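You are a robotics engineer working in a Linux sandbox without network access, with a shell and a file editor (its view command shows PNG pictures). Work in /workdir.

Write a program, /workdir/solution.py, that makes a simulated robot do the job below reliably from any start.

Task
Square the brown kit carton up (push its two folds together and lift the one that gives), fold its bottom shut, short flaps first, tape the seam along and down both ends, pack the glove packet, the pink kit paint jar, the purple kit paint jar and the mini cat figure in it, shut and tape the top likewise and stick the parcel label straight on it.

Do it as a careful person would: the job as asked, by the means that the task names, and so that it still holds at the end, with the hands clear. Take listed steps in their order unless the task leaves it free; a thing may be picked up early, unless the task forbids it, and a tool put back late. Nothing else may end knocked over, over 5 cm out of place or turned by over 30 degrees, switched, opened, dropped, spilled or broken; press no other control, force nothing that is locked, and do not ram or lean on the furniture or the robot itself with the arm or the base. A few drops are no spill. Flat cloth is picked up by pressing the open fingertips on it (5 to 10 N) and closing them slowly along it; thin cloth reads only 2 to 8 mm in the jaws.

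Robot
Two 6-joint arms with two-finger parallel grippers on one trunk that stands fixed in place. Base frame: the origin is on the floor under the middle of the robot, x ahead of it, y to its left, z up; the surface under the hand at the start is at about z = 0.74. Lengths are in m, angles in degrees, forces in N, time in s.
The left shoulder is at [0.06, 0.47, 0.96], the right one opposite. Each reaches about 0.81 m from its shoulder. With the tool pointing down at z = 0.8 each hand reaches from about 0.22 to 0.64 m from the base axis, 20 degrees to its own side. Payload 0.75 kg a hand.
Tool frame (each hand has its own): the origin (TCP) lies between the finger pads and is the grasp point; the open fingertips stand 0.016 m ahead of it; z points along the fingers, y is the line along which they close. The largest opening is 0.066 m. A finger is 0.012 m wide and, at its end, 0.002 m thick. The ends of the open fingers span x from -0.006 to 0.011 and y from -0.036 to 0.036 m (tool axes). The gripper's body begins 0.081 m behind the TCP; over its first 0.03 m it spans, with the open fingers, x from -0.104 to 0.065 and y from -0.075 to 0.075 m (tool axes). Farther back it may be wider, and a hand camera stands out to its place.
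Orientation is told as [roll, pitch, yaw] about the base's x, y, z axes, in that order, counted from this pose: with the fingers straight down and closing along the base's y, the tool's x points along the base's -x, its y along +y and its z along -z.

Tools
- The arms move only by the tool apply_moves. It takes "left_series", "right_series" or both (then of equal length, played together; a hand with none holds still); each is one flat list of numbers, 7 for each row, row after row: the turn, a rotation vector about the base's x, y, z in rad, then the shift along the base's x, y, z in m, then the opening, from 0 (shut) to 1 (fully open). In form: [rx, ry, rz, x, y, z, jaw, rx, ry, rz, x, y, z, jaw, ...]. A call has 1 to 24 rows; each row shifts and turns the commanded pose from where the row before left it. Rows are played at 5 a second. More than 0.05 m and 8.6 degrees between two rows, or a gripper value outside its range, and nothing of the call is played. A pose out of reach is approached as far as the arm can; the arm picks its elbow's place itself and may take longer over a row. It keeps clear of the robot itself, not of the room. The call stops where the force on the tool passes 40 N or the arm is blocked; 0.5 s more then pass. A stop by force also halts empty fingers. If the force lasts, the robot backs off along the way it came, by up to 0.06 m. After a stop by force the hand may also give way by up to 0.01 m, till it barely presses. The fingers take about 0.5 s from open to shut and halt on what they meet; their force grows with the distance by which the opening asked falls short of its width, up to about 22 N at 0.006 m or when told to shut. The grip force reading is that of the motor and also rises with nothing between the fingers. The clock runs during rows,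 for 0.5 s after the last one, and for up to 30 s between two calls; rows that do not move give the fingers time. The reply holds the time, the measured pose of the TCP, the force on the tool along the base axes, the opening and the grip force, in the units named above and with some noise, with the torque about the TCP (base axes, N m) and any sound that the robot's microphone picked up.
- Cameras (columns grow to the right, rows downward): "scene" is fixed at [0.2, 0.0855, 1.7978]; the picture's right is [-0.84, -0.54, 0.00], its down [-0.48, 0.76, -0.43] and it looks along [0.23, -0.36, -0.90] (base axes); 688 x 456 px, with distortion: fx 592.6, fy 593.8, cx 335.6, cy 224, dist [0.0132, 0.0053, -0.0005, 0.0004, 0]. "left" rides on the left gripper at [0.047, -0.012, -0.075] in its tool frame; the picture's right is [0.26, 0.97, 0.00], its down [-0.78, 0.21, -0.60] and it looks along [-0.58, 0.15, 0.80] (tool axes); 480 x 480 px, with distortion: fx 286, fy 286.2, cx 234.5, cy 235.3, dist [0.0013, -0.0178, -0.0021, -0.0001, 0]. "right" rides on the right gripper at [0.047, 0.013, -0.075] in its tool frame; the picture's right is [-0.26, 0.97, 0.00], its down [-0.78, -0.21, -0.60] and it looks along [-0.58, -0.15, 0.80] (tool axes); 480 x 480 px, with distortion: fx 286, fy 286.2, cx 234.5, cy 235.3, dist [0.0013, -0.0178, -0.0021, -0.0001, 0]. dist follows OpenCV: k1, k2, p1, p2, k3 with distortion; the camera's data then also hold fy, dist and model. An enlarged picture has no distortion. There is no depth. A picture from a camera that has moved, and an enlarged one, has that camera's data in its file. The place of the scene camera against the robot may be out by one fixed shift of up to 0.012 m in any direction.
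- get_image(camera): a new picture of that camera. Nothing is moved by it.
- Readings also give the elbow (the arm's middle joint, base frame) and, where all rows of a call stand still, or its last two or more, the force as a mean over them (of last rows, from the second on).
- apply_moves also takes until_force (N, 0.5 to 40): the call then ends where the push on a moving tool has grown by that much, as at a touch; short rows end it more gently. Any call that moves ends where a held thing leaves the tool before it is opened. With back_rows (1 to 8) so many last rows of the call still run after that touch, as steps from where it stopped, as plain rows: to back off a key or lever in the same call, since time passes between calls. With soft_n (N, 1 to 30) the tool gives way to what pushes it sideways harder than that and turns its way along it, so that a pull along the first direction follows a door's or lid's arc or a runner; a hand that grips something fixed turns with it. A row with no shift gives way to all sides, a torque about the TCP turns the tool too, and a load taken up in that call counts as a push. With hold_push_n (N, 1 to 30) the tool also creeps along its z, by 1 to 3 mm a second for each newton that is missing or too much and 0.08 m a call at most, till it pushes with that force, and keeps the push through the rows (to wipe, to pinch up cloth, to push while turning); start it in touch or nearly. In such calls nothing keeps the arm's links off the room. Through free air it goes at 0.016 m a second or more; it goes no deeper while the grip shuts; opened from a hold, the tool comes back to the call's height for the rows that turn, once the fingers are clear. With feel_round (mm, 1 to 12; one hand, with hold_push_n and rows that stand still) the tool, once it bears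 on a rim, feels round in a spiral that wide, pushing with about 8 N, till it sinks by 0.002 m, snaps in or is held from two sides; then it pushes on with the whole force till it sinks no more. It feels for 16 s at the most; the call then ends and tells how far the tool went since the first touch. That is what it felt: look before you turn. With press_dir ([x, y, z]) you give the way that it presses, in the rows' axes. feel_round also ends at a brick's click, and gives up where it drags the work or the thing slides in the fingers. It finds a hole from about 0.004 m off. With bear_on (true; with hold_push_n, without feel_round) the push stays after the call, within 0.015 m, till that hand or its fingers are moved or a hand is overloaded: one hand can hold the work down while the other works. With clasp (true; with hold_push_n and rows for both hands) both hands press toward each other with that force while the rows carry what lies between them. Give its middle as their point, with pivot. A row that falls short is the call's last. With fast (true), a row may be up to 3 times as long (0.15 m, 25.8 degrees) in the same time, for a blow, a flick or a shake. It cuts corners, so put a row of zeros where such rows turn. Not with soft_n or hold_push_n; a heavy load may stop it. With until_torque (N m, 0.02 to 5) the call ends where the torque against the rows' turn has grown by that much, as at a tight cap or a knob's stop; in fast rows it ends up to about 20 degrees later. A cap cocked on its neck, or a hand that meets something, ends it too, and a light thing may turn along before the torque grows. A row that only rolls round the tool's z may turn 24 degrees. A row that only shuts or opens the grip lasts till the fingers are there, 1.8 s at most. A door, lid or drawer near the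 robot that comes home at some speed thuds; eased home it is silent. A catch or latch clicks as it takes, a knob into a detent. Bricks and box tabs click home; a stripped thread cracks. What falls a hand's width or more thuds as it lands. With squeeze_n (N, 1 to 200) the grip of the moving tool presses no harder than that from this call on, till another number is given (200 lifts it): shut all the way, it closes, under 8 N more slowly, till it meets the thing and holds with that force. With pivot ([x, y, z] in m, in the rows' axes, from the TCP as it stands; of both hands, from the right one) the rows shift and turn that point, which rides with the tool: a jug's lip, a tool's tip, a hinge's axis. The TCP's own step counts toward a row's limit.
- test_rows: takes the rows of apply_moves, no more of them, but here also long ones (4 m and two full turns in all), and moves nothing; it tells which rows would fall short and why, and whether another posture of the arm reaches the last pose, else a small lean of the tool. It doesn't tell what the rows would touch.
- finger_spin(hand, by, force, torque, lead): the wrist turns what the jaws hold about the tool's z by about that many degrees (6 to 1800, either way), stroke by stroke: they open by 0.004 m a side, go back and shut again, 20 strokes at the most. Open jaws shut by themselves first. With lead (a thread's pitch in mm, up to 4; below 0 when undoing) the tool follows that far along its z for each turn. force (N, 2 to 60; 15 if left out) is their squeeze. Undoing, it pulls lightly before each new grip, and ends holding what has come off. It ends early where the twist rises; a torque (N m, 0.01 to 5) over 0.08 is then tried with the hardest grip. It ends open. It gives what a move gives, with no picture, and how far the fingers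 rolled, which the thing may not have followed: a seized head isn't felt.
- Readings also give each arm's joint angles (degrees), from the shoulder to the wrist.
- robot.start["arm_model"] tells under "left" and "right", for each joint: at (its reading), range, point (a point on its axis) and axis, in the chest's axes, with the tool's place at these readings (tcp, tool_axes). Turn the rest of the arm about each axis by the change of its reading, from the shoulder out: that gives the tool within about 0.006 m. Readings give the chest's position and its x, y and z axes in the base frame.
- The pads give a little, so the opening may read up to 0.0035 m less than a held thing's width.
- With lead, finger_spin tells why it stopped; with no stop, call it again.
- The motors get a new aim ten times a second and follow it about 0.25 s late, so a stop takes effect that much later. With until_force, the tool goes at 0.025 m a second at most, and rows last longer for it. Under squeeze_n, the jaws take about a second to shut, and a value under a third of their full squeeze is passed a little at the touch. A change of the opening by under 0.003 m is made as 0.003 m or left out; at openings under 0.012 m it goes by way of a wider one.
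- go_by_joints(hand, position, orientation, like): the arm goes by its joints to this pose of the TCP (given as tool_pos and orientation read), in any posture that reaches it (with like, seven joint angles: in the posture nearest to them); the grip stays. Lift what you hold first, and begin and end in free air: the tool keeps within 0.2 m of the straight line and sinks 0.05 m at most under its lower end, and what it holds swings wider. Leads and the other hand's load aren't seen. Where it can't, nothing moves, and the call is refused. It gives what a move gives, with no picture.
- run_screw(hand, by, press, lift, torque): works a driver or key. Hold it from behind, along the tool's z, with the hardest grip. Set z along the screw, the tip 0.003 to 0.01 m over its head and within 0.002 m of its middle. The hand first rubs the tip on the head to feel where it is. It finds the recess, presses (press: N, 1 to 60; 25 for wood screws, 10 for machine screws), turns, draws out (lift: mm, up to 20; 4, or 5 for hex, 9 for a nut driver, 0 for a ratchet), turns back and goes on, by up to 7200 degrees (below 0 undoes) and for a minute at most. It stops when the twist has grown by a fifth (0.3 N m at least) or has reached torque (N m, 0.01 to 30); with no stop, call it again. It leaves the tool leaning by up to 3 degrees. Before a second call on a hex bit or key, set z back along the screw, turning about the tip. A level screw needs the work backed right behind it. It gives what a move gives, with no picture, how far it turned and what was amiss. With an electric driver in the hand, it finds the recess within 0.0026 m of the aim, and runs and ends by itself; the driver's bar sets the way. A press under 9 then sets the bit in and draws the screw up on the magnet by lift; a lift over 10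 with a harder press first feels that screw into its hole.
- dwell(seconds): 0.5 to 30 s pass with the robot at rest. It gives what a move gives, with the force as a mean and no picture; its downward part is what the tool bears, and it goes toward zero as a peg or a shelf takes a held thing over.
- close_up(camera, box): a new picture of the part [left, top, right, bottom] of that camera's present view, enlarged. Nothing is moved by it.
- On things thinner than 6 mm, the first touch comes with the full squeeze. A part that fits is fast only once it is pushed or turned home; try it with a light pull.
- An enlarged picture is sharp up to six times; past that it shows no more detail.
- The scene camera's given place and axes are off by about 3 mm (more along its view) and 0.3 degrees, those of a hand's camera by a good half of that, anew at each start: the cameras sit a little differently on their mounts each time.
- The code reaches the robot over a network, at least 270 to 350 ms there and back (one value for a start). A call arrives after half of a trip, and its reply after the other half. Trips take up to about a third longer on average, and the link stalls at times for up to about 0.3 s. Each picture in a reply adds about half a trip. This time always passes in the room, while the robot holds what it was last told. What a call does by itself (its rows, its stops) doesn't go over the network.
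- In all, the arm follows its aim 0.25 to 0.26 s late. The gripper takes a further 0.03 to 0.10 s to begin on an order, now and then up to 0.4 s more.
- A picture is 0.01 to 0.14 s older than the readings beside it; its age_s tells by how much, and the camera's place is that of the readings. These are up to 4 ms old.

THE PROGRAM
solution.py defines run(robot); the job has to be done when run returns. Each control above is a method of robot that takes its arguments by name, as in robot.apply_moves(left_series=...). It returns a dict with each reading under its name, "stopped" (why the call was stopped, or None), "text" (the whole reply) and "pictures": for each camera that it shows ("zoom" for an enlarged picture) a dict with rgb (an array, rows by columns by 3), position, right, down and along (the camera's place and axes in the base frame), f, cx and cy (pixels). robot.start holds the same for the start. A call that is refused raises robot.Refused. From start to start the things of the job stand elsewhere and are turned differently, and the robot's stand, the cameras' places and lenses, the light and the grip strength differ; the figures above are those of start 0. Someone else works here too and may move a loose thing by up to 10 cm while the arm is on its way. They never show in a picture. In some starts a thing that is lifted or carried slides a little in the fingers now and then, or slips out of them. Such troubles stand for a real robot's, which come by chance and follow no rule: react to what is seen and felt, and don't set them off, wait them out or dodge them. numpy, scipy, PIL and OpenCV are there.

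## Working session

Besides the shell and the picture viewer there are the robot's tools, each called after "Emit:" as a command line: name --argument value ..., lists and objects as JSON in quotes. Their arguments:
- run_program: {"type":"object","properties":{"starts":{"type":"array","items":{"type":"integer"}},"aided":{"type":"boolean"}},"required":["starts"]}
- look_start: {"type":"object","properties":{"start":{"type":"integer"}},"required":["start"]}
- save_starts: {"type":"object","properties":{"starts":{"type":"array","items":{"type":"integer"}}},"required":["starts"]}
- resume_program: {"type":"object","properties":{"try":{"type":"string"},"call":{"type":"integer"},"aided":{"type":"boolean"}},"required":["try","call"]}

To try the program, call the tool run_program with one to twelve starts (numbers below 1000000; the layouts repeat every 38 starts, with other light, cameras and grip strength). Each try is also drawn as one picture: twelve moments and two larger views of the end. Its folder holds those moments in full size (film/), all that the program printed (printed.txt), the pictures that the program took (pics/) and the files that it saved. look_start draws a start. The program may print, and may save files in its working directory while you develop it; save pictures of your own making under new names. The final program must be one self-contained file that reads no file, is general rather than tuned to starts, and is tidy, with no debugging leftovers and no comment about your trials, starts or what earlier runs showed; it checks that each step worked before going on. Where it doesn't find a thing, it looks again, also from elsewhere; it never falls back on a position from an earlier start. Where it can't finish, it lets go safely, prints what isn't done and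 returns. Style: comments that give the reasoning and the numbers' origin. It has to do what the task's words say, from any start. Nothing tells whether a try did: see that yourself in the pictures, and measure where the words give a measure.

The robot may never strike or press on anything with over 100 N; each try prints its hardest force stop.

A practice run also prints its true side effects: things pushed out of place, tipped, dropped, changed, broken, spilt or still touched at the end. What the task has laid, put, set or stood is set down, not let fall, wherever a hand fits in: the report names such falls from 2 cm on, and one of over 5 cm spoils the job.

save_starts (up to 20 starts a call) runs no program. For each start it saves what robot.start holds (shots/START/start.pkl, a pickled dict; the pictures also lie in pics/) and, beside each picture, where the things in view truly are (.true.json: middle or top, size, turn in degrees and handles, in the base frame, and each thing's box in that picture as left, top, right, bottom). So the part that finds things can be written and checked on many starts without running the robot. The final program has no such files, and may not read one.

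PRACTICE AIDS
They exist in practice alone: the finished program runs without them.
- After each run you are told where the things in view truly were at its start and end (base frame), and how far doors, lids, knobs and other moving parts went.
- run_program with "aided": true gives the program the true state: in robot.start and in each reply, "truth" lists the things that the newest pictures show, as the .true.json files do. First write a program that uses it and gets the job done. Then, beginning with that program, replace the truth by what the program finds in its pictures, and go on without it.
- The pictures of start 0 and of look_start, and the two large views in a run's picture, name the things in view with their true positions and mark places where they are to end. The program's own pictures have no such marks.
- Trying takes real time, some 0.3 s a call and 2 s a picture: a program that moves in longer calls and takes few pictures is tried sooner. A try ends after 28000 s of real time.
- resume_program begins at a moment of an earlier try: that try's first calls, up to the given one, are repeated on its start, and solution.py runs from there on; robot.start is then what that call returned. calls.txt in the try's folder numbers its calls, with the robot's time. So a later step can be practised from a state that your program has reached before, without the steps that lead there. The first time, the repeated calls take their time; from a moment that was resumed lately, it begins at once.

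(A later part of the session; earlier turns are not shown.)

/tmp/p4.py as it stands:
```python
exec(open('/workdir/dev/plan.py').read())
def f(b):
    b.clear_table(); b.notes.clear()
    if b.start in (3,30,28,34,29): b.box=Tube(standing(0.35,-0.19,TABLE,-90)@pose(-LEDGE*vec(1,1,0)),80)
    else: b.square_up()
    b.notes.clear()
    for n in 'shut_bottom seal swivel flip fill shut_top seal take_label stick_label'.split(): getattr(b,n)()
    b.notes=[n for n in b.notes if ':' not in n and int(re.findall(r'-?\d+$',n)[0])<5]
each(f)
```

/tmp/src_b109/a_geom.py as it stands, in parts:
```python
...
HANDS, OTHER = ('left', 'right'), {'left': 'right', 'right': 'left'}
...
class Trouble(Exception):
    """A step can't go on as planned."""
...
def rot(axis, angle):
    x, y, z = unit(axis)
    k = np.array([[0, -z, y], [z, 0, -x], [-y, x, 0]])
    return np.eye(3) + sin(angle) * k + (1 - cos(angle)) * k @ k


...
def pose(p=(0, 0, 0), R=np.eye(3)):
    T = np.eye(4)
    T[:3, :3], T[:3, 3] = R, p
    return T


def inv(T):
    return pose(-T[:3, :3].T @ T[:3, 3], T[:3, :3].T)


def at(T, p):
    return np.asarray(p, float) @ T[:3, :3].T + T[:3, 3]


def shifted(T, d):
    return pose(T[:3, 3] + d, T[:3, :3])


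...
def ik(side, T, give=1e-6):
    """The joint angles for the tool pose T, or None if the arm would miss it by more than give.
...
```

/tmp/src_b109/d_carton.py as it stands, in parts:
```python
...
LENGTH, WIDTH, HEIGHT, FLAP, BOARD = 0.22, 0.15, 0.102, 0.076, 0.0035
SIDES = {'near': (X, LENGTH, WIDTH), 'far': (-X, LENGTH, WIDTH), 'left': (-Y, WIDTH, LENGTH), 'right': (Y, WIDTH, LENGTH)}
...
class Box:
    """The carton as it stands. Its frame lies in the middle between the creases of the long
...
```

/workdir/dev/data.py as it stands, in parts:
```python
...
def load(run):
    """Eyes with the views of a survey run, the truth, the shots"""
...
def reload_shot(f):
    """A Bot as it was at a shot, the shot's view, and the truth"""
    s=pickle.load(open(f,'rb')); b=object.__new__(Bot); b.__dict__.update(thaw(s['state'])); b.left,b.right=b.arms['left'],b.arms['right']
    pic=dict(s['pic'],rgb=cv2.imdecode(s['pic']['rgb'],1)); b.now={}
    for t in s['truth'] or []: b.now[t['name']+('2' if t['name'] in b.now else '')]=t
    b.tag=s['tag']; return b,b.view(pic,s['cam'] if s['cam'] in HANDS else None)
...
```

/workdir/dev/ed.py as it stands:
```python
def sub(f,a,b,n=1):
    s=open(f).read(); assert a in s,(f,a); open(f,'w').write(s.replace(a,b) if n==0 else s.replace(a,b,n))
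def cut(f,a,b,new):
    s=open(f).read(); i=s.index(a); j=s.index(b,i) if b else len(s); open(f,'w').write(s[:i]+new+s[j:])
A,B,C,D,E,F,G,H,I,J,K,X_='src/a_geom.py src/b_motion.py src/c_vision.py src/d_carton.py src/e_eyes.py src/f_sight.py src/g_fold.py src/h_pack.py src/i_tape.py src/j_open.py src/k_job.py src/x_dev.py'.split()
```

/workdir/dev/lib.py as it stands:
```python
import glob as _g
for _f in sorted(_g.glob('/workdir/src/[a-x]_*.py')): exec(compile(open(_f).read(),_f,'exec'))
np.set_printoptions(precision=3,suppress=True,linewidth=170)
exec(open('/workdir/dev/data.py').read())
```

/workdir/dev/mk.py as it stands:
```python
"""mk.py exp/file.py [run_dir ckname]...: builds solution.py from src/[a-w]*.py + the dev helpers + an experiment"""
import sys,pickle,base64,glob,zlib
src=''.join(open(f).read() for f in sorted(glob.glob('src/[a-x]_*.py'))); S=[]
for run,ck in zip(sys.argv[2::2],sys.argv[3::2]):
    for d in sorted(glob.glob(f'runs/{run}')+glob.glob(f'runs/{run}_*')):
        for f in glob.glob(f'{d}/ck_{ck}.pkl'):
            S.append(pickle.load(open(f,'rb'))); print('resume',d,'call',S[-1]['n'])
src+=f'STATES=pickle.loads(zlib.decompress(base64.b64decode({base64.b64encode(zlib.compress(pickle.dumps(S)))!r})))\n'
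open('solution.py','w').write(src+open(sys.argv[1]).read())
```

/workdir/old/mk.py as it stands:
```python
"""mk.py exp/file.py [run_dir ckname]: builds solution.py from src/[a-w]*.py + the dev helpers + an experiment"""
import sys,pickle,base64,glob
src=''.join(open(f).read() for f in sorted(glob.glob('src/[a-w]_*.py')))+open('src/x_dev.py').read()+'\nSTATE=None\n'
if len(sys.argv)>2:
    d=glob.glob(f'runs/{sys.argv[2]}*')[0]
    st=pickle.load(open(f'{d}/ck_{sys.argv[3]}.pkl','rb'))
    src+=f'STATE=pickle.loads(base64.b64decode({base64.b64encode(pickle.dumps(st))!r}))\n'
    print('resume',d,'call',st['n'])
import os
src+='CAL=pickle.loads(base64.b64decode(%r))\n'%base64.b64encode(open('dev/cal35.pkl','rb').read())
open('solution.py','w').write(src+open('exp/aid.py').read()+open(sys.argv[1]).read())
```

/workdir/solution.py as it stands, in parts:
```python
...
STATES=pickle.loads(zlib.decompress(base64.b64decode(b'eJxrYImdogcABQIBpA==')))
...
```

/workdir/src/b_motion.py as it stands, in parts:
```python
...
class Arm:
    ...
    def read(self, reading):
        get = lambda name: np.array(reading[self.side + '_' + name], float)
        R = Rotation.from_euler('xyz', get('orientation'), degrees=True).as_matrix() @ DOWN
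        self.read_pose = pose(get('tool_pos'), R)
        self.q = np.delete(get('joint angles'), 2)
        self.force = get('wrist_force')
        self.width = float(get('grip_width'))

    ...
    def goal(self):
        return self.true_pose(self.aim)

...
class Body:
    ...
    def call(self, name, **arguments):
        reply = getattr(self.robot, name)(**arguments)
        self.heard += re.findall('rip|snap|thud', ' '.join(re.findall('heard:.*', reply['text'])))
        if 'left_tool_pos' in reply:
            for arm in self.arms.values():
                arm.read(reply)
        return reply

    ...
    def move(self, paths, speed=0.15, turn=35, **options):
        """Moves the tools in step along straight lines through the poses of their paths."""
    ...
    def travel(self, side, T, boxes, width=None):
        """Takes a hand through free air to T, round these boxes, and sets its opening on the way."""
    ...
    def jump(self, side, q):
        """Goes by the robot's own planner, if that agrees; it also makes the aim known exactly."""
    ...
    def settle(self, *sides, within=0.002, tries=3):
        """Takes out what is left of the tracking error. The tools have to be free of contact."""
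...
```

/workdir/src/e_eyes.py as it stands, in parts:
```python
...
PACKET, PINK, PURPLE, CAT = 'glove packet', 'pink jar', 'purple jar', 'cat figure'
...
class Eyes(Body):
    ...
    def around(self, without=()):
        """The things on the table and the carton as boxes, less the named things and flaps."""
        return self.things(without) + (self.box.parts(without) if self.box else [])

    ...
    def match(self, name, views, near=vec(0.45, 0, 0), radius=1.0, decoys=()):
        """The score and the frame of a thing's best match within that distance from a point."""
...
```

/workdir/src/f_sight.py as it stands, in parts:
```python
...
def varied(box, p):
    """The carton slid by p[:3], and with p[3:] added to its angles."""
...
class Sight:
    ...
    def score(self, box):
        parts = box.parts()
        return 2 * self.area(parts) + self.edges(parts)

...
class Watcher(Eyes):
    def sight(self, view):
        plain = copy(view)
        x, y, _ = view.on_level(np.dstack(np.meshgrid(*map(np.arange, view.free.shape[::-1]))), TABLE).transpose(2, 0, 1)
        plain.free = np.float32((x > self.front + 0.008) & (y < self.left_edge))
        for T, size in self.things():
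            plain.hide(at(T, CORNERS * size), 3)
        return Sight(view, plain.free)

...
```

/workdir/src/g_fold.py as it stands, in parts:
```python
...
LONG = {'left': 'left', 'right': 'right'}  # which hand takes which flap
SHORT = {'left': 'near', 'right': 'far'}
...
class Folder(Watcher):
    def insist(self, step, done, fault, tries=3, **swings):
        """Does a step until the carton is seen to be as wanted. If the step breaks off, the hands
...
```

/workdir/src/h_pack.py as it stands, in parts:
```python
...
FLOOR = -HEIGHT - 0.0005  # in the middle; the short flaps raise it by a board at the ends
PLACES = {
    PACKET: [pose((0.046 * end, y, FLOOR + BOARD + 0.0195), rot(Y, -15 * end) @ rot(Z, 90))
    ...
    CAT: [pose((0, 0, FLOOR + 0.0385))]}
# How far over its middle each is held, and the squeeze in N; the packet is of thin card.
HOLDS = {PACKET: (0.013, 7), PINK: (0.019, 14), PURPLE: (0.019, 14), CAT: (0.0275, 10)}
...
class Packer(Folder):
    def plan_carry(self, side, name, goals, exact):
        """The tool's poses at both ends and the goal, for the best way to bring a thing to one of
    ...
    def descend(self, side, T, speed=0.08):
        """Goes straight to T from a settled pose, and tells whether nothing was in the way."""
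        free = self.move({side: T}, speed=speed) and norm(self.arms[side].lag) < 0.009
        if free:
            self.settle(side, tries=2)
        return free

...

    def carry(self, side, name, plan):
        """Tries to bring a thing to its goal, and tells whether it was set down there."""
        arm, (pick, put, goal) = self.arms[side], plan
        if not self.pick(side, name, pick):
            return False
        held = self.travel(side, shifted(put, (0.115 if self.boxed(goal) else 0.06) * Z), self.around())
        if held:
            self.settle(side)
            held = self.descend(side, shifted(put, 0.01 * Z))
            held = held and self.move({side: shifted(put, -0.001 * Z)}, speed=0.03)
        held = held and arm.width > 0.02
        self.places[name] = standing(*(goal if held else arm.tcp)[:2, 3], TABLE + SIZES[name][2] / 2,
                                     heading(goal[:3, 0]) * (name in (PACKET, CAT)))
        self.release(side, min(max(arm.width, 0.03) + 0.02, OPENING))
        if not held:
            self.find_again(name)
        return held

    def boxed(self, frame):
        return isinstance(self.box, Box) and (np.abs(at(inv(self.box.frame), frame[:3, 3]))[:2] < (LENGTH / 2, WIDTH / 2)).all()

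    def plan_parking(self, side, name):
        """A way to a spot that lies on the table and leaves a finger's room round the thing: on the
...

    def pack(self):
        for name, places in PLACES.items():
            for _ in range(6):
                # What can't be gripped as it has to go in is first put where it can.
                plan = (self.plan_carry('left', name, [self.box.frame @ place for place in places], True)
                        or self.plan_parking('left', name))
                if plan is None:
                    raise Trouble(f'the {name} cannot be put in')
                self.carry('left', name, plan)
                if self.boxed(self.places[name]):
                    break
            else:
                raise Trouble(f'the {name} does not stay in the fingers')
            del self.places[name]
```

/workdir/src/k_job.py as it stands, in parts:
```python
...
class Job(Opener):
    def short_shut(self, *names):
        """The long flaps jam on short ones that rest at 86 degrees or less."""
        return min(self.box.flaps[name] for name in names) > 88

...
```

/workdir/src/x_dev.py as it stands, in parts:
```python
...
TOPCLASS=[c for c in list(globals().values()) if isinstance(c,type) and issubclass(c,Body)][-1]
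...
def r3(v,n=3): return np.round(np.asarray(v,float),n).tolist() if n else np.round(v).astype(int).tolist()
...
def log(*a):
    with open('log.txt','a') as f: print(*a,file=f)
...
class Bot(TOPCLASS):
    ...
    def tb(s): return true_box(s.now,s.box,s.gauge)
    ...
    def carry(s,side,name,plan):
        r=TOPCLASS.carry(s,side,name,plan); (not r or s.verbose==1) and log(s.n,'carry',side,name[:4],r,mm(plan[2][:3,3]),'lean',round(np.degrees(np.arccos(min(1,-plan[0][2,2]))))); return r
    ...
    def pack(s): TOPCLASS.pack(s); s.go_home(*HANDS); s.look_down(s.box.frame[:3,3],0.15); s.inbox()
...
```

```bash
cd /workdir && sed -n 120,280p src/c_vision.py; cat dev/data.py | head -60
```

```text
# Hue (the angle of blue against red, both taken against green), its tolerance, and the
# strength from which it counts in full; measured on the things themselves.
HUES = {'brown': (-55, 22, 0.27), 'pink': (28, 14, 0.35), 'purple': (61, 14, 0.35), 'blue': (145, 22, 0.45),
        'red': (-3, 12, 0.6), 'orange': (-56, 18, 0.75)}


def tint(view, name):
    """How much each pixel is of that colour, from 0 to 1."""
    if name not in view.tints:
        light, red, blue = np.moveaxis(view.colours, -1, 0)
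        strength = np.hypot(red, blue)
        if name in ('light', 'white'):
            image = np.clip(0.6 + light if name == 'light' else light / 0.25, 0, 1) * np.clip(2 - strength / 0.2, 0, 1)
        elif name == 'relief':  # grey with shading, as opposed to the even table
            slope = np.hypot(*np.gradient(cv2.GaussianBlur(light, (0, 0), view.scale / 2000))) * view.scale / 1000
            image = cv2.GaussianBlur(np.clip(slope / 0.03 - 0.3, 0, 1) * (strength < 0.16) * view.free, (0, 0), view.scale / 200)
        else:
            hue, tolerance, full = HUES[name]
            off = wrap(np.degrees(np.arctan2(blue, red)) - hue) / tolerance
            image = np.clip((strength / full - 0.2) / 0.8, 0, 1) * np.exp(-off ** 4) * np.clip((light + 1.6) / 0.5, 0, 1)
        view.tints[name] = image.astype(np.float32)
    return view.tints[name]


# A pattern is a list of level patches: (colour, weight, points in the thing's frame).


def rectangle(x0, x1, y0, y1, z, step=0.003):
    xs, ys = (a + (b - a) * (np.arange(n) + 0.5) / n
              for a, b, n in ((a, b, int((b - a) / step) + 1) for a, b in ((x0, x1), (y0, y1))))
    return np.array([(x, y, z) for x in xs for y in ys])


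def border(x0, x1, y0, y1, z, width, step=0.003):
    """A band round a rectangle, or within its edge if the width is negative."""
    grow, shrink = max(width, 0), max(-width, 0)
    a0, a1, b0, b1 = x0 - grow, x1 + grow, y0 - grow, y1 + grow
    x0, x1, y0, y1 = x0 + shrink, x1 - shrink, y0 + shrink, y1 - shrink
    return np.vstack([rectangle(*part, z, step) for part in
                      ((a0, x0, b0, b1), (x1, a1, b0, b1), (x0, x1, b0, y0), (x0, x1, y1, b1))])


def ring(inner, outer, z, step=0.0015):
    points = rectangle(-outer, outer, -outer, outer, z, step)
    radius = np.hypot(points[:, 0], points[:, 1])
    return points[(radius >= inner) & (radius < outer)]


def likeness(views, pattern, T):
    """How well the pictures show the pattern at T, up to about 1, and what share of it they see."""
    total, least = 0, 1
    for colour, weight, points in pattern:
        looks = np.array([view.look_up(tint(view, colour), at(T, points)[None]) for view in views])[:, :, 0]
        seen = looks[:, 1].sum(0)
        total += weight * (looks[:, 0] * looks[:, 1]).sum() / (seen.sum() + 0.02 * len(points))
        least = min(least, np.minimum(seen, 1).mean())
    return total, least


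def climb(score, steps, rounds=5):
    """The best offsets near 0 for a score, by trying steps that are halved in each round."""
    p, best = np.zeros(len(steps)), score(np.zeros(len(steps)))
    for step in np.outer(0.5 ** np.arange(rounds), steps):
        for _ in range(8):
            before = best
            for change in np.vstack([np.diag(step), -np.diag(step)]):
                trial = score(p + change)
                if trial > best:
                    p, best = p + change, trial
            if best == before:
                break
    return p


def slid(T, p):
    """T moved on the table by p[:2] and turned about its own upright axis by p[2]."""
    return pose(T[:3, 3] + vec(p[0], p[1], 0), rot(Z, p[2]) @ T[:3, :3])


def refine(score, T, turn, rounds=5):
    return slid(T, climb(lambda p: score(slid(T, p)), (0.004, 0.004, turn), rounds))


def plan(views, colour, z):
    """That colour's share at each point of the grid, over all the views that see the point."""
    points = grid(z)
    looks = np.array([view.look_up(tint(view, colour), points) for view in views])
    return ((looks[:, 0] * looks[:, 1]).sum(0) / (looks[:, 1].sum(0) + 0.3)).astype(np.float32)


def search(views, pattern, height, yaws, allowed):
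    """The pose, among the allowed points of the grid, at which the pattern shows best. Paint
    splashes and prints fall apart here, since the views agree only at a patch's true height."""
    plans = [plan(views, colour, height + points[0, 2]) for colour, _, points in pattern]
    best = -np.inf, None
    for yaw in yaws:
        score = 0
        for shares, (_, weight, points) in zip(plans, pattern):
            cells = np.round((points @ rot(Z, yaw).T)[:, :2] / 0.004).astype(int)
            half = np.abs(cells).max()
            kernel = np.zeros((2 * half + 1,) * 2, np.float32)
            np.add.at(kernel, tuple((cells + half).T), weight / len(points))
            score = score + cv2.filter2D(shares, -1, kernel, borderType=cv2.BORDER_CONSTANT)
        score = np.where(allowed, score, -9)
        if score.max() > best[0]:
            best = score.max(), pose(grid(height).reshape(-1, 3)[score.argmax()], rot(Z, yaw))
    return best[1]


def draw_figure(balls, points, sight):
    """A white figure made of ellipsoids (middle, half axes), as seen along lines through these
    points: its brightness against the table under light from above, and where it is."""
    local, way = (points[..., None, :] - balls[:, 0]) / balls[:, 1], sight / balls[:, 1]
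    a, b, c = (way ** 2).sum(1), (local * way).sum(-1), (local ** 2).sum(-1) - 1
    root = b * b - a * c
    near = np.where(root > 0, (np.sqrt(np.abs(root)) - b) / a, -9)
    first = near.argmax(-1)
    hit = points + near.max(-1)[..., None] * sight
    normal = (hit - balls[first, 0]) / balls[first, 1] ** 2
    foot = (balls[:, 0, 2] - balls[:, 1, 2]).min()
    ground = points + sight * ((foot - points[..., 2:]) / sight[2])
    shadow = np.exp(-(ground[..., :2] ** 2).sum(-1) / 0.025 ** 2)
    inside = near.max(-1) > -9
    light = 0.2 * normal[..., 2] / np.linalg.norm(normal, axis=-1) + 6 * hit[..., 2] - 0.2  # fitted to close-ups
    return np.where(inside, light, -0.6 * shadow).astype(np.float32), inside


def detail(image):
    return cv2.GaussianBlur(image, (0, 0), 0.7) - cv2.GaussianBlur(image, (0, 0), 2.5)


def match_figure(views, balls, middle, yaws, span=0.016):
    """The pose near that middle at which a drawing of the figure correlates best with the views."""
    step, half = 0.00125, 40
    reach = half + int(span / step)
    x, y = np.mgrid[-reach:reach + 1, -reach:reach + 1] * step
    level = np.stack([x, y, 0 * x], -1)
    core = level[reach - half:reach + half + 1, reach - half:reach + half + 1]
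    scores, total = np.zeros((len(yaws), *np.subtract(x.shape, 2 * half))), 0.15
    for view in views:
        sight = view.T[:3, 3] - middle
        light, free = view.look_up(view.light, middle + level)
        if unit(sight)[2] < 0.6 or free[reach - 24:reach + 25, reach - 24:reach + 25].mean() < 0.8:
            continue
        weight = min(view.K[0, 0] / norm(sight) / 1000, 1.5) ** 2
        total += weight
        light = detail(light)
        for k, yaw in enumerate(yaws):
            drawing, inside = draw_figure(balls, core @ rot(Z, yaw), unit(sight) @ rot(Z, yaw))
            drawing = detail(drawing)
            mask = cv2.dilate(inside.astype(np.float32), np.ones((3, 3)), iterations=4)
            add = lambda image, kernel: cv2.matchTemplate(image * free, kernel * mask, cv2.TM_CCORR)
            floor = 0.0003 * mask.sum()  # the pictures' grain
            scores[k] += weight * add(light, drawing) / np.sqrt((add(light ** 2, 1) + floor) * (add(1, drawing ** 2) + floor))
    k, i, j = np.unravel_index(scores.argmax(), scores.shape)
    return scores.max() / total, pose(middle + level[i + half, j + half], rot(Z, yaws[k]))


import glob,json,os,time
def shots(run): return [pickle.load(open(f,'rb')) for f in sorted(glob.glob(f'/workdir/runs/{run}/shot_*.pkl'))]
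def mont(ims,cols,w,out='/workdir/v/a.png'):
    ims=[cv2.resize(np.clip(i,0,255).astype(np.uint8),(w,int(i.shape[0]*w/i.shape[1])),interpolation=cv2.INTER_AREA) for i in ims]
    ims=[np.dstack([i]*3) if i.ndim==2 else i for i in ims]
    rows=[ims[k:k+cols] for k in range(0,len(ims),cols)]; o=[]
    for r in rows:
        R_=np.zeros((max(i.shape[0] for i in r),cols*w,3),np.uint8)
        for k,i in enumerate(r): R_[:i.shape[0],k*w:(k+1)*w]=i
        o.append(R_)
    cv2.imwrite(out,np.vstack(o)[...,::-1])
def load(run):
    """Eyes with the views of a survey run, the truth, the shots"""
    start=int(run.split('start')[1]); st=pickle.load(open(f'/workdir/shots/{start}/start.pkl','rb')) if start<38 else None
    class R: pass
    R.start=st; b=Eyes(R); S=shots(run); T={}
    for s in S:
        for t in s['truth'] or []: T[t['name']+(str(t['centre']) if 'jar' in t['name'] else '')]=t
    def view(s):
        for h in HANDS: b.arms[h].q=s['q'][h]; b.arms[h].width=s['w'][h]
        v=b.view(s['pic'],s['cam'] if s['cam'] in HANDS else None); v.tag=s['tag']; return v
    return b,view,S,T
RUNS=[os.path.basename(d) for d in sorted(glob.glob('/workdir/runs/079_*'),key=lambda d:int(d.split('start')[1]))]
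def calibrated(run):
    b,view,S,T=load(run); c=pickle.load(open(f'/workdir/runs/{run}/cal.pkl','rb'))
    for h in HANDS: b.arms[h].__dict__.update(c['arms'][h])
    b.__dict__.update(c['own']); F={}
    for k,t in T.items():
        if 'centre' in t and 'yaw' in t: F[k]=c['gauge']@pose(t['centre'],rot(Z,t['yaw']))
    return b,[view(s) for s in S],F
def rect(v,K,z,half,n=160,im=None):
    a=np.linspace(-half,half,n); x,y=np.meshgrid(a,-a); P_=at(K,np.stack([x,y,0*x+z],-1)); c,w=v.look_up(v.rgb if im is None else im,P_)
    return c*(0.4+0.6*(w[...,None] if c.ndim==3 else w)),w.mean()
def reload_shot(f):
    """A Bot as it was at a shot, the shot's view, and the truth"""
    s=pickle.load(open(f,'rb')); b=object.__new__(Bot); b.__dict__.update(thaw(s['state'])); b.left,b.right=b.arms['left'],b.arms['right']
    pic=dict(s['pic'],rgb=cv2.imdecode(s['pic']['rgb'],1)); b.now={}
    for t in s['truth'] or []: b.now[t['name']+('2' if t['name'] in b.now else '')]=t
    b.tag=s['tag']; return b,b.view(pic,s['cam'] if s['cam'] in HANDS else None)
def dots(v,P_,c=(0,255,0),im=None,r=1):
    im=np.clip(v.rgb,0,255).astype(np.uint8).copy() if im is None else im
    for p in v.pixels(P_).reshape(-1,2): cv2.circle(im,tuple(int(x) for x in np.clip(np.round(p),-9,9999)),r,c,-1)
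    return im
```

```bash
cd /workdir && cat > /tmp/s1.py <<'EOF'
exec(open('/workdir/dev/lib.py').read())
for run in ('109_start0','108_start0'):
    last=None
    for f in sorted(glob.glob(f'runs/{run}/shot_*.pkl')):
        s=pickle.load(open(f,'rb'))
        for t in s['truth'] or []:
            if 'gun' in t['name']:
                k=(r3(t['centre']),t.get('yaw'),t.get('tilt'),r3(t['handles'][0]))
                if k!=last: print(run,f[-8:-4],s['cam'],s['tag'][-30:],k,t.get('size'))
                last=k
EOF
python3 /tmp/s1.py; grep -h -B3 -A3 'held thing' runs/108_start0/log.txt runs/080_start0/log.txt runs/107_start1/log.txt | cut -c1-200; sed -n 425,436p runs/109_start0/calls.txt | cut -c1-150; tail -12 runs/109_start0/rolls.txt
```

```text
109_start0 0003 scene survey>look_everywhere ([0.413, -0.595, 0.769], 12.0, 0, [0.325, -0.631, 0.769]) [0.307, 0.125, 0.058]
109_start0 0372 right nd>insist>take_gun>check_place ([0.398, -0.621, 0.769], 10.0, 0, [0.309, -0.655, 0.769]) [0.307, 0.125, 0.058]
109_start0 0382 scene tape_end>insist>tape>sight_gun ([0.524, -0.37, 0.914], 124.0, 91, [0.559, -0.422, 0.986]) [0.307, 0.125, 0.058]
109_start0 0440 right d_again>look_closer>look_round ([0.687, -0.588, 0.767], 109.0, 176, [0.7, -0.682, 0.761]) [0.307, 0.125, 0.058]
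108_start0 0003 scene survey>look_everywhere ([0.413, -0.595, 0.769], 12.0, 0, [0.325, -0.631, 0.769]) [0.307, 0.125, 0.058]
flat [399, -110, 740] h-92.6 a2.0 gauge [-1, 5, 0] 0.6 edges 0.224 0.372 labe[-1, -2, 0] tape[0, 1, -1] pink[0, -1] purp[0, -1] glov[-1, -4, 2] cat [0, -3, -2]
108 !!  row 16 (right ): the held thing left the tool clear_table>carry>travel
174 AGAIN pink jar [376, 5, 765] [-2, -4]
174 carry right pink False [304, 40, 765] lean 24
210 square_up [443,-50] h-92.1 a2.0
--
90 check purp ok [0, 0]
104 carry left purp True [556, 330, 765] lean 34
110 check pink ok [1, 3]
119 apply_moves !! stopped in row 18 (right hand): the held thing left the tool; the commanded pose is now the measured one ['heard: thud'] clear_table>carry>carry>travel
135 AGAIN pink jar [366, 74, 765] [1, -3]
135 carry right pink False [328, 40, 765] lean 24
141 check pink ok [2, -3]
--
42 AGAIN cat figure [485, 69, 778] [-6, 0, 1]
flat [525, -130, 740] h-111.0 a2.0 gauge [-8, 3, 0] 0.6 edges 0.268 0.420 labe[4, -3, 0] tape[-1, 1, 4] pink[3, -1] purp[6, -3] glov[5, -2, -1] cat [4, -4, 0]
56 carry left glov False [376, 354, 753] lean 0
85 !!  row 1 (left ): the held thing left the tool clear_table>carry>pick>grip
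89 carry left cat  False [484, 378, 778] lean 8
148 square_up [550,-51] h-113.8 a2.0 moved[9,-4],-3
169 pin 44 20 1 h2.5 miss -0.7 e-2 [3, -5, 15]
425 738.9 s apply_moves
426 740.0 s apply_moves
427 741.0 s apply_moves
428 742.0 s apply_moves
429 743.0 s apply_moves
430 744.1 s apply_moves
431 745.3 s apply_moves
432 751.2 s apply_moves
433 753.3 s apply_moves
434 754.7 s apply_moves
435 756.1 s apply_moves
436 760.8 s apply_moves
419 S 7 -13  [3, 5, -1] in hand [1, 1, 0] [-1, -1, -1] box [1, 1, 0]
420 S 15 -13 ['rip'] [14, 7, -2] in hand [1, 1, 0] [-1, -1, -1] box [1, 1, 0]
421 S 24 -13 ['rip'] [22, 7, -1] in hand [0, 1, 0] [-1, 0, -1] box [1, 1, 0]
422 S 32 -13  [31, 7, -1] in hand [1, 1, 0] [-1, -1, -1] box [1, 1, 0]
423 S 41 -13  [40, 7, -2] in hand [1, 1, 0] [0, -2, -2] box [1, 1, 0]
424 S 49 -13 ['rip'] [50, 7, -2] in hand [1, 1, 0] [0, -2, -1] box [1, 1, 0]
425 S 58 -13  [58, 8, -2] in hand [1, 1, 0] [0, -2, -1] box [1, 1, 0]
426 S 66 -13 ['rip'] [67, 11, -2] in hand [-2, 1, 0] [0, -2, 3] box [1, 1, 0]
427 S 75 -12  [77, 11, -2] in hand [0, 0, 0] [0, -3, 2] box [1, 1, 0]
428 S 83 -13 ['rip'] [84, 11, -2] in hand [0, 0, 0] [0, -3, 2] box [1, 1, 0]
429 S 92 -12  [93, 11, -2] in hand [0, 0, 0] [0, -3, 1] box [1, 1, 0]
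430 S 100 -12 ['rip'] [100, 11, -2] in hand [-2, 1, 0] [1, -2, 2] box [2, 1, 0]
```

View /workdir/runs/109_start0/film.png

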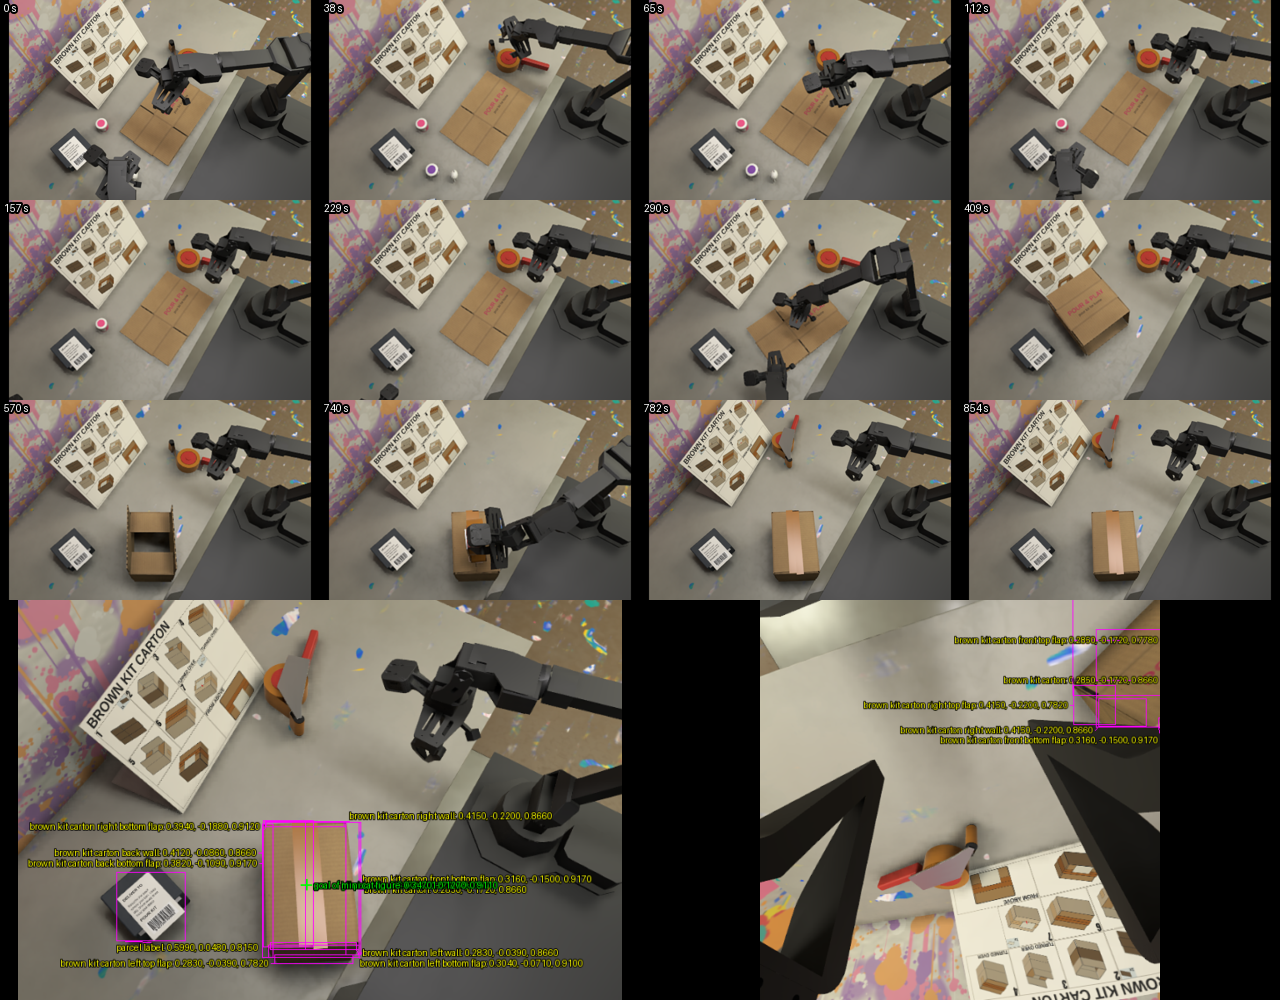

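```bash
cd /workdir && cat > /tmp/ed2.py <<'EOF'
exec(open('dev/ed.py').read())
cut(H,"PLACES = {","# How far over its middle","""# The places are those for a packet at the near end; the row keeps 9 mm away from it.
PLACES = {
    PACKET: [pose((0.046, y, FLOOR + BOARD + 0.0195), rot(Y, -15) @ rot(Z, 90)) for y in (0.012, -0.012)],
    PINK: [pose((-0.009, 0.047, FLOOR + 0.025), rot(Z, yaw)) for yaw in (90, 70, 110)],
    PURPLE: [pose((-0.009, -0.047, FLOOR + 0.025), rot(Z, yaw)) for yaw in (90, 70, 110)],
    CAT: [pose((-0.004, 0, FLOOR + 0.0385))]}
""")
cut(H,"    def pack(self):",None,'''    def pack(self):
        ends = [self.box.frame @ pose(R=rot(Z, turn)) for turn in (180, 0)]
        for name, places in PLACES.items():
            for _ in range(6):
                # What can't be gripped as it has to go in is first put where it can.
                plan = (self.plan_carry('left', name, [end @ place for end in ends for place in places], True)
                        or self.plan_parking('left', name))
                if plan is None:
                    raise Trouble(f'the {name} cannot be put in')
                self.carry('left', name, plan)
                if self.boxed(self.places[name]):
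                    break
            else:
                raise Trouble(f'the {name} does not stay in the fingers')
            ends = [max(ends, key=lambda end: at(inv(end), self.places[name][:3, 3])[0])]
            del self.places[name]

''')
cut(H,"        held = self.travel(side, shifted(put, (0.115","        held = held and arm.width > 0.02","""        above = shifted(put, (0.115 if self.boxed(goal) else 0.06) * Z)
        held = self.travel(side, above, self.around())
        for aside in (0 * X, -0.005 * X, 0.005 * X):  # where something is in the way, it tries a little aside
            if not held or arm.width < 0.02:
                break
            aside = goal[:3, :3] @ rot(Z, 90) @ aside
            self.move({side: shifted(above, aside)})
            self.settle(side)
            if self.descend(side, shifted(put, aside + 0.01 * Z)):
                held = self.move({side: shifted(put, aside - 0.001 * Z)}, speed=0.03)
                break
""")
EOF
echo; cat > /tmp/s2.py <<'EOF'
exec(open('/workdir/dev/lib.py').read())
import re
for run in sorted(glob.glob('/workdir/runs/109_start*')+glob.glob('/workdir/runs/108_start*')):
    for l in open(run+'/log.txt'):
        if re.match(r'\d+ (shut_bott|shut_top) \[',l):
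            n=int(l.split()[0]); b,v=reload_shot(f'{run}/shot_{n:04d}.pkl'); T=b.tb(); S=b.sight(v); out=[]
            for name in ('near','far'):
                if b.box.flaps[name]<30: continue
                def sc(a):
                    o=Box(T.frame,T.skew); o.flaps=dict(T.flaps); o.flaps[name]=a; return S.score(o)
                out.append(f"{name[0]} est{b.box.flaps[name]:.0f} true{T.flaps[name]:.0f} "+' '.join(f'{(sc(a)-sc(b.box.flaps[name]))*100:.0f}' for a in (0,15,30,45,60,70,78,86,94,102)))
            print(run[-11:],n,' | '.join(out))
EOF
OMP_NUM_THREADS=1 python3 /tmp/s2.py; grep -h 'in box' runs/10[2-9]*/log.txt
```

```text
/109_start0 274 n est100 true108 -68 -48 -25 -5 17 4 1 -2 -2 1
/109_start0 304 n est100 true95 -72 -57 -40 -23 -9 5 -9 -12 -7 -0 | f est95 true96 -80 -50 -56 -53 -38 -28 -23 -4 1 -7
/109_start1 269 n est89 true89 -9 1 4 3 2 2 5 1 0 0
/109_start1 301 n est89 true78 -12 2 5 5 3 3 7 1 0 1 | f est96 true94 -73 -64 -47 -28 -18 -19 -18 -17 3 -6
109_start13 200 n est103 true101 -116 -97 -72 -42 -18 -1 13 2 -3 -1
109_start13 232 n est103 true92 -91 -84 -65 -44 -26 -14 6 3 -1 -1 | f est96 true95 -119 -91 -74 -52 -34 -24 -1 2 -0 -2
109_start15 279 n est100 true100 -122 -109 -76 -48 -24 -1 -13 -15 -11 1
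109_start15 309 n est100 true91 -90 -85 -61 -40 -22 -0 1 -0 -1 -1 | f est95 true93 -97 -51 -61 -50 -31 -21 -9 8 1 -3
109_start15 882 n est94 true93 -74 -66 -52 -38 -19 -0 -3 -1 -0 -5 | f est94 true92 -89 -59 -61 -50 -37 -28 -18 1 0 -2
109_start16 210 n est102 true105 -95 -82 -55 -29 -8 11 -1 -3 -3 0
109_start16 237 n est102 true94 -75 -71 -53 -35 -20 -0 5 1 -1 -0 | f est98 true96 -97 -56 -65 -51 -34 -25 -13 5 2 -0
/109_start2 215 n est101 true106 -73 -42 -14 22 -6 -10 -10 -8 -4 1
/109_start2 245 n est101 true96 -78 -57 -35 -19 -12 -19 -19 -17 -13 0 | f est96 true97 -91 -67 -43 -43 -39 -33 -26 -11 3 -7
/109_start5 207 n est100 true104 -60 -53 -34 -16 11 1 -3 -3 -3 3
/109_start5 235 n est100 true93 -64 -63 -47 -32 -19 -1 -5 -7 -3 -2 | f est97 true92 -81 -41 -44 -42 -29 -22 -11 7 2 -2
/109_start7 301 n est103 true105 -101 -74 -46 -21 11 -10 -12 -14 -12 -3
/109_start7 329 n est103 true94 -85 -68 -48 -30 -13 5 -4 -4 1 2 | f est97 true95 -93 -50 -55 -50 -33 -23 -14 7 2 -2
/109_start7 827 n est94 true95 -70 -56 -42 -29 -0 -3 -3 -3 -0 -3 | f est94 true90 -83 -62 -57 -49 -36 -28 -18 4 0 -3
/109_start9 360 n est70 true-1 37 6 -1 -3 -1 -0 1 4 5 8
/109_start9 388 n est71 true-2 41 12 7 3 -1 -0 1 5 5 8
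/109_start9 417 n est70 true-2 66 14 8 3 1 -0 0 0 0 1
543 in box [('glove', [-52, -8, -85], -90, 0), ('kit p', [2, 47, -76], 54, 0), ('kit p', [0, -44, -76], -81, 0), ('mini ', [2, -1, -63], 5, 0)]
816 in box [('glove', [-49, -6, -85], 86, 0), ('kit p', [1, 51, -77], -25, 0), ('kit p', [13, -45, -78], 84, 88), ('mini ', [3, -4, -63], 3, 0)]
762 in box [('glove', [-46, -15, -85], 89, 0), ('kit p', [2, 45, -76], 82, 0), ('kit p', [1, -46, -76], 58, 0), ('mini ', [3, -3, -63], 7, 0)]
```

```bash
cd /workdir && python3 - <<'EOF'
s=open('/tmp/ed2.py').read()
i=s.index('cut(H,"        held = self.travel(side, shifted(put, (0.115')
s=s[:i]+'''cut(H,"        held = self.travel(side, shifted(put, (0.115","        held = held and arm.width > 0.02","""        above = shifted(put, (0.115 if self.boxed(goal) else 0.06) * Z)
        held = self.travel(side, above, self.around())
        if held:
            for k in range(3):
                self.settle(side)
                held = self.descend(side, shifted(put, k * aside + 0.01 * Z))
                if held or arm.width < 0.02 or k == 2:
                    break
                self.move({side: shifted(above, (k + 1) * aside)}, speed=0.08)
            held = held and self.move({side: shifted(put, k * aside - 0.001 * Z)}, speed=0.03)
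""")
sub(H,'''+"'''"+'''    def carry(self, side, name, plan):
        """Tries to bring a thing to its goal, and tells whether it was set down there."""'''+"''','''"+'''    def carry(self, side, name, plan, aside=0 * X):
        """Tries to bring a thing to its goal, and tells whether it was set down there. Where
        something is in the way, it tries again that much aside."""'''+"''')"+'''
sub(H,"self.carry('left', name, plan)","self.carry('left', name, plan, -0.004 * ends[0][:3, 0])")
sub(X_,"""    def carry(s,side,name,plan):
        r=TOPCLASS.carry(s,side,name,plan);""","""    def carry(s,side,name,plan,*a):
        r=TOPCLASS.carry(s,side,name,plan,*a);""")
sub(F,"""            for name, angles in swings.items():
""","""            elif max(box.flaps[name] for name in LONG) < 30:  # a short flap that was missed still stands
                for name in SHORT.values():
                    missed = varied(box, [0] * 4 + [(other == name) * -box.flaps[name] for other in SIDES])
                    box = missed if self.score(missed) > self.score(box) + 0.15 else box
            for name, angles in swings.items():
""")
sub(K,"""    def short_shut(self, *names):
        \\"\\"\\"The long flaps jam on short ones that rest at 86 degrees or less.\\"\\"\\"
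        return min(self.box.flaps[name] for name in names) > 88
""","""    def short_shut(self, *names, spare=0):
        \\"\\"\\"The long flaps jam on short ones that rest at 86 degrees or less.\\"\\"\\"
        return min(self.box.flaps[name] for name in names) > 88 + spare
""")
sub(K,"""        self.insist(self.begin_bottom, lambda: isinstance(self.box, Box) and self.short_shut('near'), 'a short bottom flap does not stay shut')
""","""        # The first flap comes back up by 10 degrees when the second one is pressed in.
        self.insist(self.begin_bottom, lambda: isinstance(self.box, Box) and self.short_shut('near', spare=8), 'a short bottom flap does not stay shut')
""")
'''
open('/tmp/ed2.py','w').write(s)
EOF
python3 /tmp/ed2.py && python3 dev/db.py 2>&1 | cut -c1-170 && export OMP_NUM_THREADS=1 && time python3 /tmp/p4.py 0 1 2 5 7 9 13 15 16 18
```

```text
0 (np.float64(0.22400000000000006), np.float64(0.3720000000000011)) feeder [0.6, 0.05] flat [0.4, -0.12] -93 ('tape', [0.45, -0.58], 12) ('leaf', [0.67, -0.37], 1) 2
1 (np.float64(0.2680000000000001), np.float64(0.42000000000000115)) feeder [0.48, 0.2] flat [0.53, -0.14] -112 ('tape', [0.58, -0.6], 3) ('leaf', [0.73, -0.18], -8) 3
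2 (np.float64(0.27200000000000013), np.float64(0.5160000000000012)) feeder [0.65, 0.19] flat [0.4, -0.04] -67 ('tape', [0.52, -0.54], 9) ('leaf', [0.73, -0.2], -4) 2
3 (np.float64(0.22400000000000006), np.float64(0.41600000000000115)) feeder [0.52, -0.01] flat [0.43, -0.14] -85 ('tape', [0.57, -0.65], -7) ('leaf', [0.67, -0.23], 7) 2
4 (np.float64(0.22400000000000006), np.float64(0.4640000000000012)) feeder [0.48, 0.24] flat [0.52, -0.08] -118 ('tape', [0.51, -0.62], -11) ('leaf', [0.67, -0.15], -2) 2
5 (np.float64(0.22000000000000006), np.float64(0.4640000000000012)) feeder [0.6, 0.13] flat [0.42, -0.05] -90 ('tape', [0.51, -0.58], 19) ('leaf', [0.68, -0.2], -11) 2
6 (np.float64(0.22400000000000006), np.float64(0.5200000000000012)) feeder [0.6, 0.17] flat [0.43, 0.09] -108 ('tape', [0.49, -0.51], 9) ('leaf', [0.67, -0.27], 7) 2
7 (np.float64(0.28800000000000014), np.float64(0.42000000000000115)) feeder [0.62, 0.07] flat [0.39, -0.14] -78 ('tape', [0.52, -0.63], -10) ('leaf', [0.75, -0.22], -15) 
8 (np.float64(0.27600000000000013), np.float64(0.3640000000000011)) feeder [0.58, 0.08] flat [0.41, -0.15] -78 ('tape', [0.5, -0.63], 7) ('leaf', [0.68, -0.35], 3) 4
9 (np.float64(0.22400000000000006), np.float64(0.4640000000000012)) feeder [0.56, 0.13] flat [0.47, -0.06] -105 ('tape', [0.51, -0.51], 32) ('leaf', [0.69, -0.29], 7) 2
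10 None feeder [0.58, 0.15] flat [0.49, -0.05] -110 ('leaf', [0.69, -0.15], -2) 2
11 (np.float64(0.22400000000000006), np.float64(0.41600000000000115)) feeder [0.57, 0.13] flat [0.37, -0.08] -88 ('tape', [0.48, -0.57], 25) ('leaf', [0.65, -0.19], 7) 2
12 (np.float64(0.2680000000000001), np.float64(0.41600000000000115)) feeder [0.61, 0.11] flat [0.47, -0.05] -103 ('tape', [0.6, -0.59], 9) ('leaf', [0.71, -0.25], -1) 2
13 (np.float64(0.2680000000000001), np.float64(0.5200000000000012)) feeder [0.56, 0.2] flat [0.49, -0.05] -112 ('tape', [0.61, -0.49], 4) ('leaf', [0.75, -0.19], 2) 2
14 (np.float64(0.27200000000000013), np.float64(0.41600000000000115)) feeder [0.59, 0.1] flat [0.47, -0.09] -90 ('tape', [0.52, -0.61], 10) ('leaf', [0.72, -0.28], 0) 2
15 (np.float64(0.27200000000000013), np.float64(0.41600000000000115)) feeder [0.6, 0.08] flat [0.46, -0.17] -100 ('tape', [0.54, -0.6], 18) ('leaf', [0.75, -0.28], 1) 2
16 (np.float64(0.17600000000000002), np.float64(0.5160000000000012)) feeder [0.41, 0.19] flat [0.44, -0.03] -118 ('tape', [0.45, -0.49], 27) ('leaf', [0.66, -0.1], -7) 2
17 None feeder [0.53, 0.05] flat [0.38, -0.09] -78 2
18 (np.float64(0.22000000000000006), np.float64(0.4720000000000012)) feeder [0.57, 0.14] flat [0.45, -0.1] -78 ('tape', [0.51, -0.52], -1) ('leaf', [0.68, -0.17], 1) 2
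19 None feeder [0.59, 0.1] flat [0.47, -0.09] -90 2
20 (np.float64(0.27200000000000013), np.float64(0.5160000000000012)) feeder [0.63, 0.15] flat [0.49, -0.04] -104 ('tape', [0.52, -0.51], -10) ('leaf', [0.7, -0.28], 10) 2
21 (0.224, 0.464) feeder [0.59, 0.1] flat [0.42, -0.09] -61 ('tape', [0.49, -0.55], 20) ('leaf', [0.72, -0.25], 3) 2
22 None feeder [0.61, 0.17] flat [0.38, -0.03] -65 2
23 None feeder [0.6, 0.06] flat [0.41, -0.09] -91 2
24 (0.272, 0.364) feeder [0.58, 0.07] flat [0.5, -0.17] -112 ('tape', [0.58, -0.7], 17) ('leaf', [0.69, -0.21], -2) 2
25 None feeder [0.55, 0.25] flat [0.39, 0.04] -89 2
26 None feeder [0.54, 0.14] flat [0.45, -0.09] -93 2
27 None feeder [0.54, 0.04] flat [0.42, -0.15] -90 2
28 (np.float64(0.22800000000000006), np.float64(0.5160000000000012)) feeder [0.51, 0.19] flat [0.32, -0.01] -55 ('tape', [0.48, -0.42], 10) ('leaf', [0.66, -0.14], -5) 2
29 (0.224, 0.464) feeder [0.43, 0.12] flat [0.36, -0.14] -58 ('tape', [0.47, -0.57], -9) ('leaf', [0.65, -0.35], 13) 2
30 (0.228, 0.368) feeder [0.47, 0.01] flat [0.47, -0.19] -104 ('tape', [0.5, -0.69], 33) ('leaf', [0.62, -0.35], -1) 2
31 (np.float64(0.22800000000000006), np.float64(0.3640000000000011)) feeder [0.43, 0.13] flat [0.33, -0.18] -61 ('tape', [0.56, -0.67], 20) ('leaf', [0.64, -0.25], 1) 2
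32 (0.224, 0.368) feeder [0.55, 0.1] flat [0.5, -0.19] -72 ('tape', [0.48, -0.68], -13) ('leaf', [0.69, -0.32], 12) 2
33 None feeder [0.54, 0.04] flat [0.37, -0.12] -91 2
34 (np.float64(0.23200000000000007), np.float64(0.5240000000000012)) feeder [0.58, 0.22] flat [0.33, -0.02] -85 ('tape', [0.59, -0.55], -7) ('leaf', [0.6, -0.24], 0) 2
35 (np.float64(0.27200000000000013), np.float64(0.5240000000000012)) feeder [0.59, 0.2] flat [0.47, 0.01] -90 ('tape', [0.52, -0.51], 10) ('leaf', [0.72, -0.17], 0) 2
36 None feeder [0.65, 0.14] flat [0.43, -0.01] -95 2
37 (np.float64(0.22000000000000006), np.float64(0.4640000000000012)) feeder [0.59, 0.12] flat [0.34, -0.17] -56 ('tape', [0.54, -0.59], 18) ('leaf', [0.66, -0.23], 4) 2
0   [727 calls 3437 rows 16s]
1   [694 calls 3573 rows 14s]
2   [693 calls 3306 rows 17s]
5   [687 calls 3212 rows 15s]
7   [732 calls 3545 rows 18s]
9   [696 calls 3276 rows 17s]
13   [688 calls 3264 rows 14s]
15   [724 calls 3457 rows 17s]
16   [689 calls 3330 rows 17s]
18   [681 calls 3317 rows 19s]
real	1m25.210s
user	2m43.399s
sys	0m0.121s
```

```bash
cd /workdir; ls v | head -50; python3 - <<'EOF'
import json,glob
for f in glob.glob('shots/0/pics/*scene*.true.json'):
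    for t in json.load(open(f)) if isinstance(json.load(open(f)),list) else json.load(open(f)).get('things',[]):
        if any(k in t['name'] for k in ('label','goal','leaf','feeder')): print(t)
EOF
grep -l -i leaflet exp/*.py | head
```

```text
a.png
b.png
{'name': 'parcel label', 'centre': [0.599, 0.048, 0.815], 'size': [0.076, 0.114, 0.0], 'yaw': -102.0, 'tilt': 0, 'foot_top_z': [0.814, 0.816], 'box': [112, 310, 179, 388]}
{'name': 'label feeder', 'centre': [0.624, 0.043, 0.777], 'size': [0.12, 0.118, 0.075], 'yaw': -102.0, 'tilt': 0, 'foot_top_z': [0.74, 0.815], 'box': [93, 292, 188, 391]}
```

```bash
cd /workdir && cat > exp/g1.py <<'EOF'
def run(robot):
    b=Bot(robot,STATES)
    for side in HANDS+HANDS: b.jump(side, ik(side,b.homes[side]))
    b.call('close_up',camera='scene',box=[100,0,340,240])
    b.call('close_up',camera='scene',box=[180,110,300,230])
    b.call('close_up',camera='scene',box=[220,40,340,160])
EOF
python3 dev/mk.py exp/g1.py
```

```text
(no output)
```

Emit:
run_program --starts '[0]' --aided true

```text
start 0: the program ran to its end; ended at 7 s after 7 calls; force stops 0; side effects: none; picture: runs/110_start0/film.png
truly, at the start (base frame, m): brown kit carton middle [0.394, -0.225, 0.742], turned -93.0 degrees; glove packet middle [0.366, 0.15, 0.753], turned -45.0 degrees; brown kit carton inside top [0.349, -0.222, 0.818], turned -93.0 degrees; kit paint jar middle [0.597, -0.104, 0.765], turned -164.0 degrees; kit paint jar middle [0.449, 0.024, 0.765], turned -121.0 degrees; mini cat figure middle [0.365, -0.004, 0.778], turned 121.0 degrees; parcel label middle [0.599, 0.048, 0.815], turned -102.0 degrees; brown kit carton left bottom flap middle [0.311, -0.185, 0.748], turned to 0.0 degrees (shut 90.0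, open 0.0); brown kit carton left wall middle [0.396, -0.19, 0.748], turned to 2.0 degrees (shut 90.0, open 0.0); label feeder middle [0.624, 0.043, 0.777], turned -102.0 degrees; brown kit carton front bottom flap middle [0.305, -0.22, 0.742], turned to 0.0 degrees (shut 90.0, open 0.0); brown kit carton left top flap middle [0.481, -0.194, 0.748], turned to 0.0 degrees (shut 90.0, open 0.0); brown kit carton back bottom flap middle [0.297, -0.369, 0.751], turned to 0.0 degrees (shut 90.0, open 0.0); brown kit carton back wall middle [0.386, -0.374, 0.751], turned to 178.0 degrees (shut 90.0, open 0.0); brown kit carton front top flap middle [0.483, -0.23, 0.742], turned to 0.0 degrees (shut 90.0, open 0.0); brown kit carton back top flap middle [0.474, -0.379, 0.751], turned to 0.0 degrees (shut 90.0, open 0.0)
truly, at the end (base frame, m): brown kit carton middle [0.394, -0.225, 0.742], turned -93.0 degrees; glove packet middle [0.366, 0.15, 0.753], turned -45.0 degrees; brown kit carton inside top [0.349, -0.222, 0.818], turned -93.0 degrees; kit paint jar middle [0.597, -0.104, 0.765], turned -164.0 degrees; kit paint jar middle [0.449, 0.024, 0.765], turned -121.0 degrees; mini cat figure middle [0.365, -0.004, 0.778], turned 121.0 degrees; parcel label middle [0.599, 0.048, 0.815], turned -102.0 degrees; brown kit carton back bottom flap middle [0.297, -0.369, 0.751], turned to 0.0 degrees (shut 90.0, open 0.0); brown kit carton back wall middle [0.386, -0.374, 0.751], turned to 178.0 degrees (shut 90.0, open 0.0); brown kit carton back top flap middle [0.474, -0.379, 0.751], turned to 0.0 degrees (shut 90.0, open 0.0); red tape gun middle [0.413, -0.595, 0.769], turned 12.0 degrees; brown kit carton front bottom flap middle [0.305, -0.22, 0.742], turned to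 0.0 degrees (shut 90.0, open 0.0); brown kit carton left bottom flap middle [0.311, -0.185, 0.748], turned to 0.0 degrees (shut 90.0, open 0.0); brown kit carton left wall middle [0.396, -0.19, 0.748], turned to 2.0 degrees (shut 90.0, open 0.0); brown kit carton front top flap middle [0.483, -0.23, 0.742], turned to 0.0 degrees (shut 90.0, open 0.0); brown kit carton left top flap middle [0.481, -0.194, 0.748], turned to 0.0 degrees (shut 90.0, open 0.0)
truly, parts that move: brown kit carton left bottom flap turns from 90 (shut) to 0 (open) degrees: 0 at the start, 0 to 0 on the way, 0 at the end; brown kit carton left wall turns from 90 (shut) to 0 (open) degrees: 2 at the start, 2 to 2 on the way, 2 at the end; brown kit carton front bottom flap turns from 90 (shut) to 0 (open) degrees: 0 at the start, 0 to 0 on the way, 0 at the end; brown kit carton left top flap turns from 90 (shut) to 0 (open) degrees: 0 at the start, 0 to 0 on the way, 0 at the end; brown kit carton back bottom flap turns from 90 (shut) to 0 (open) degrees: 0 at the start, 0 to 0 on the way, 0 at the end; brown kit carton back wall turns from 90 (shut) to 0 (open) degrees: 178 at the start, 178 to 178 on the way, 178 at the end; brown kit carton front top flap turns from 90 (shut) to 0 (open) degrees: 0 at the start, 0 to 0 on the way, 0 at the end; brown kit carton back top flap turns from 90 (shut) to 0 (open) degrees: 0 at the start, 0 to 0 on the way, 0 at the end
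```

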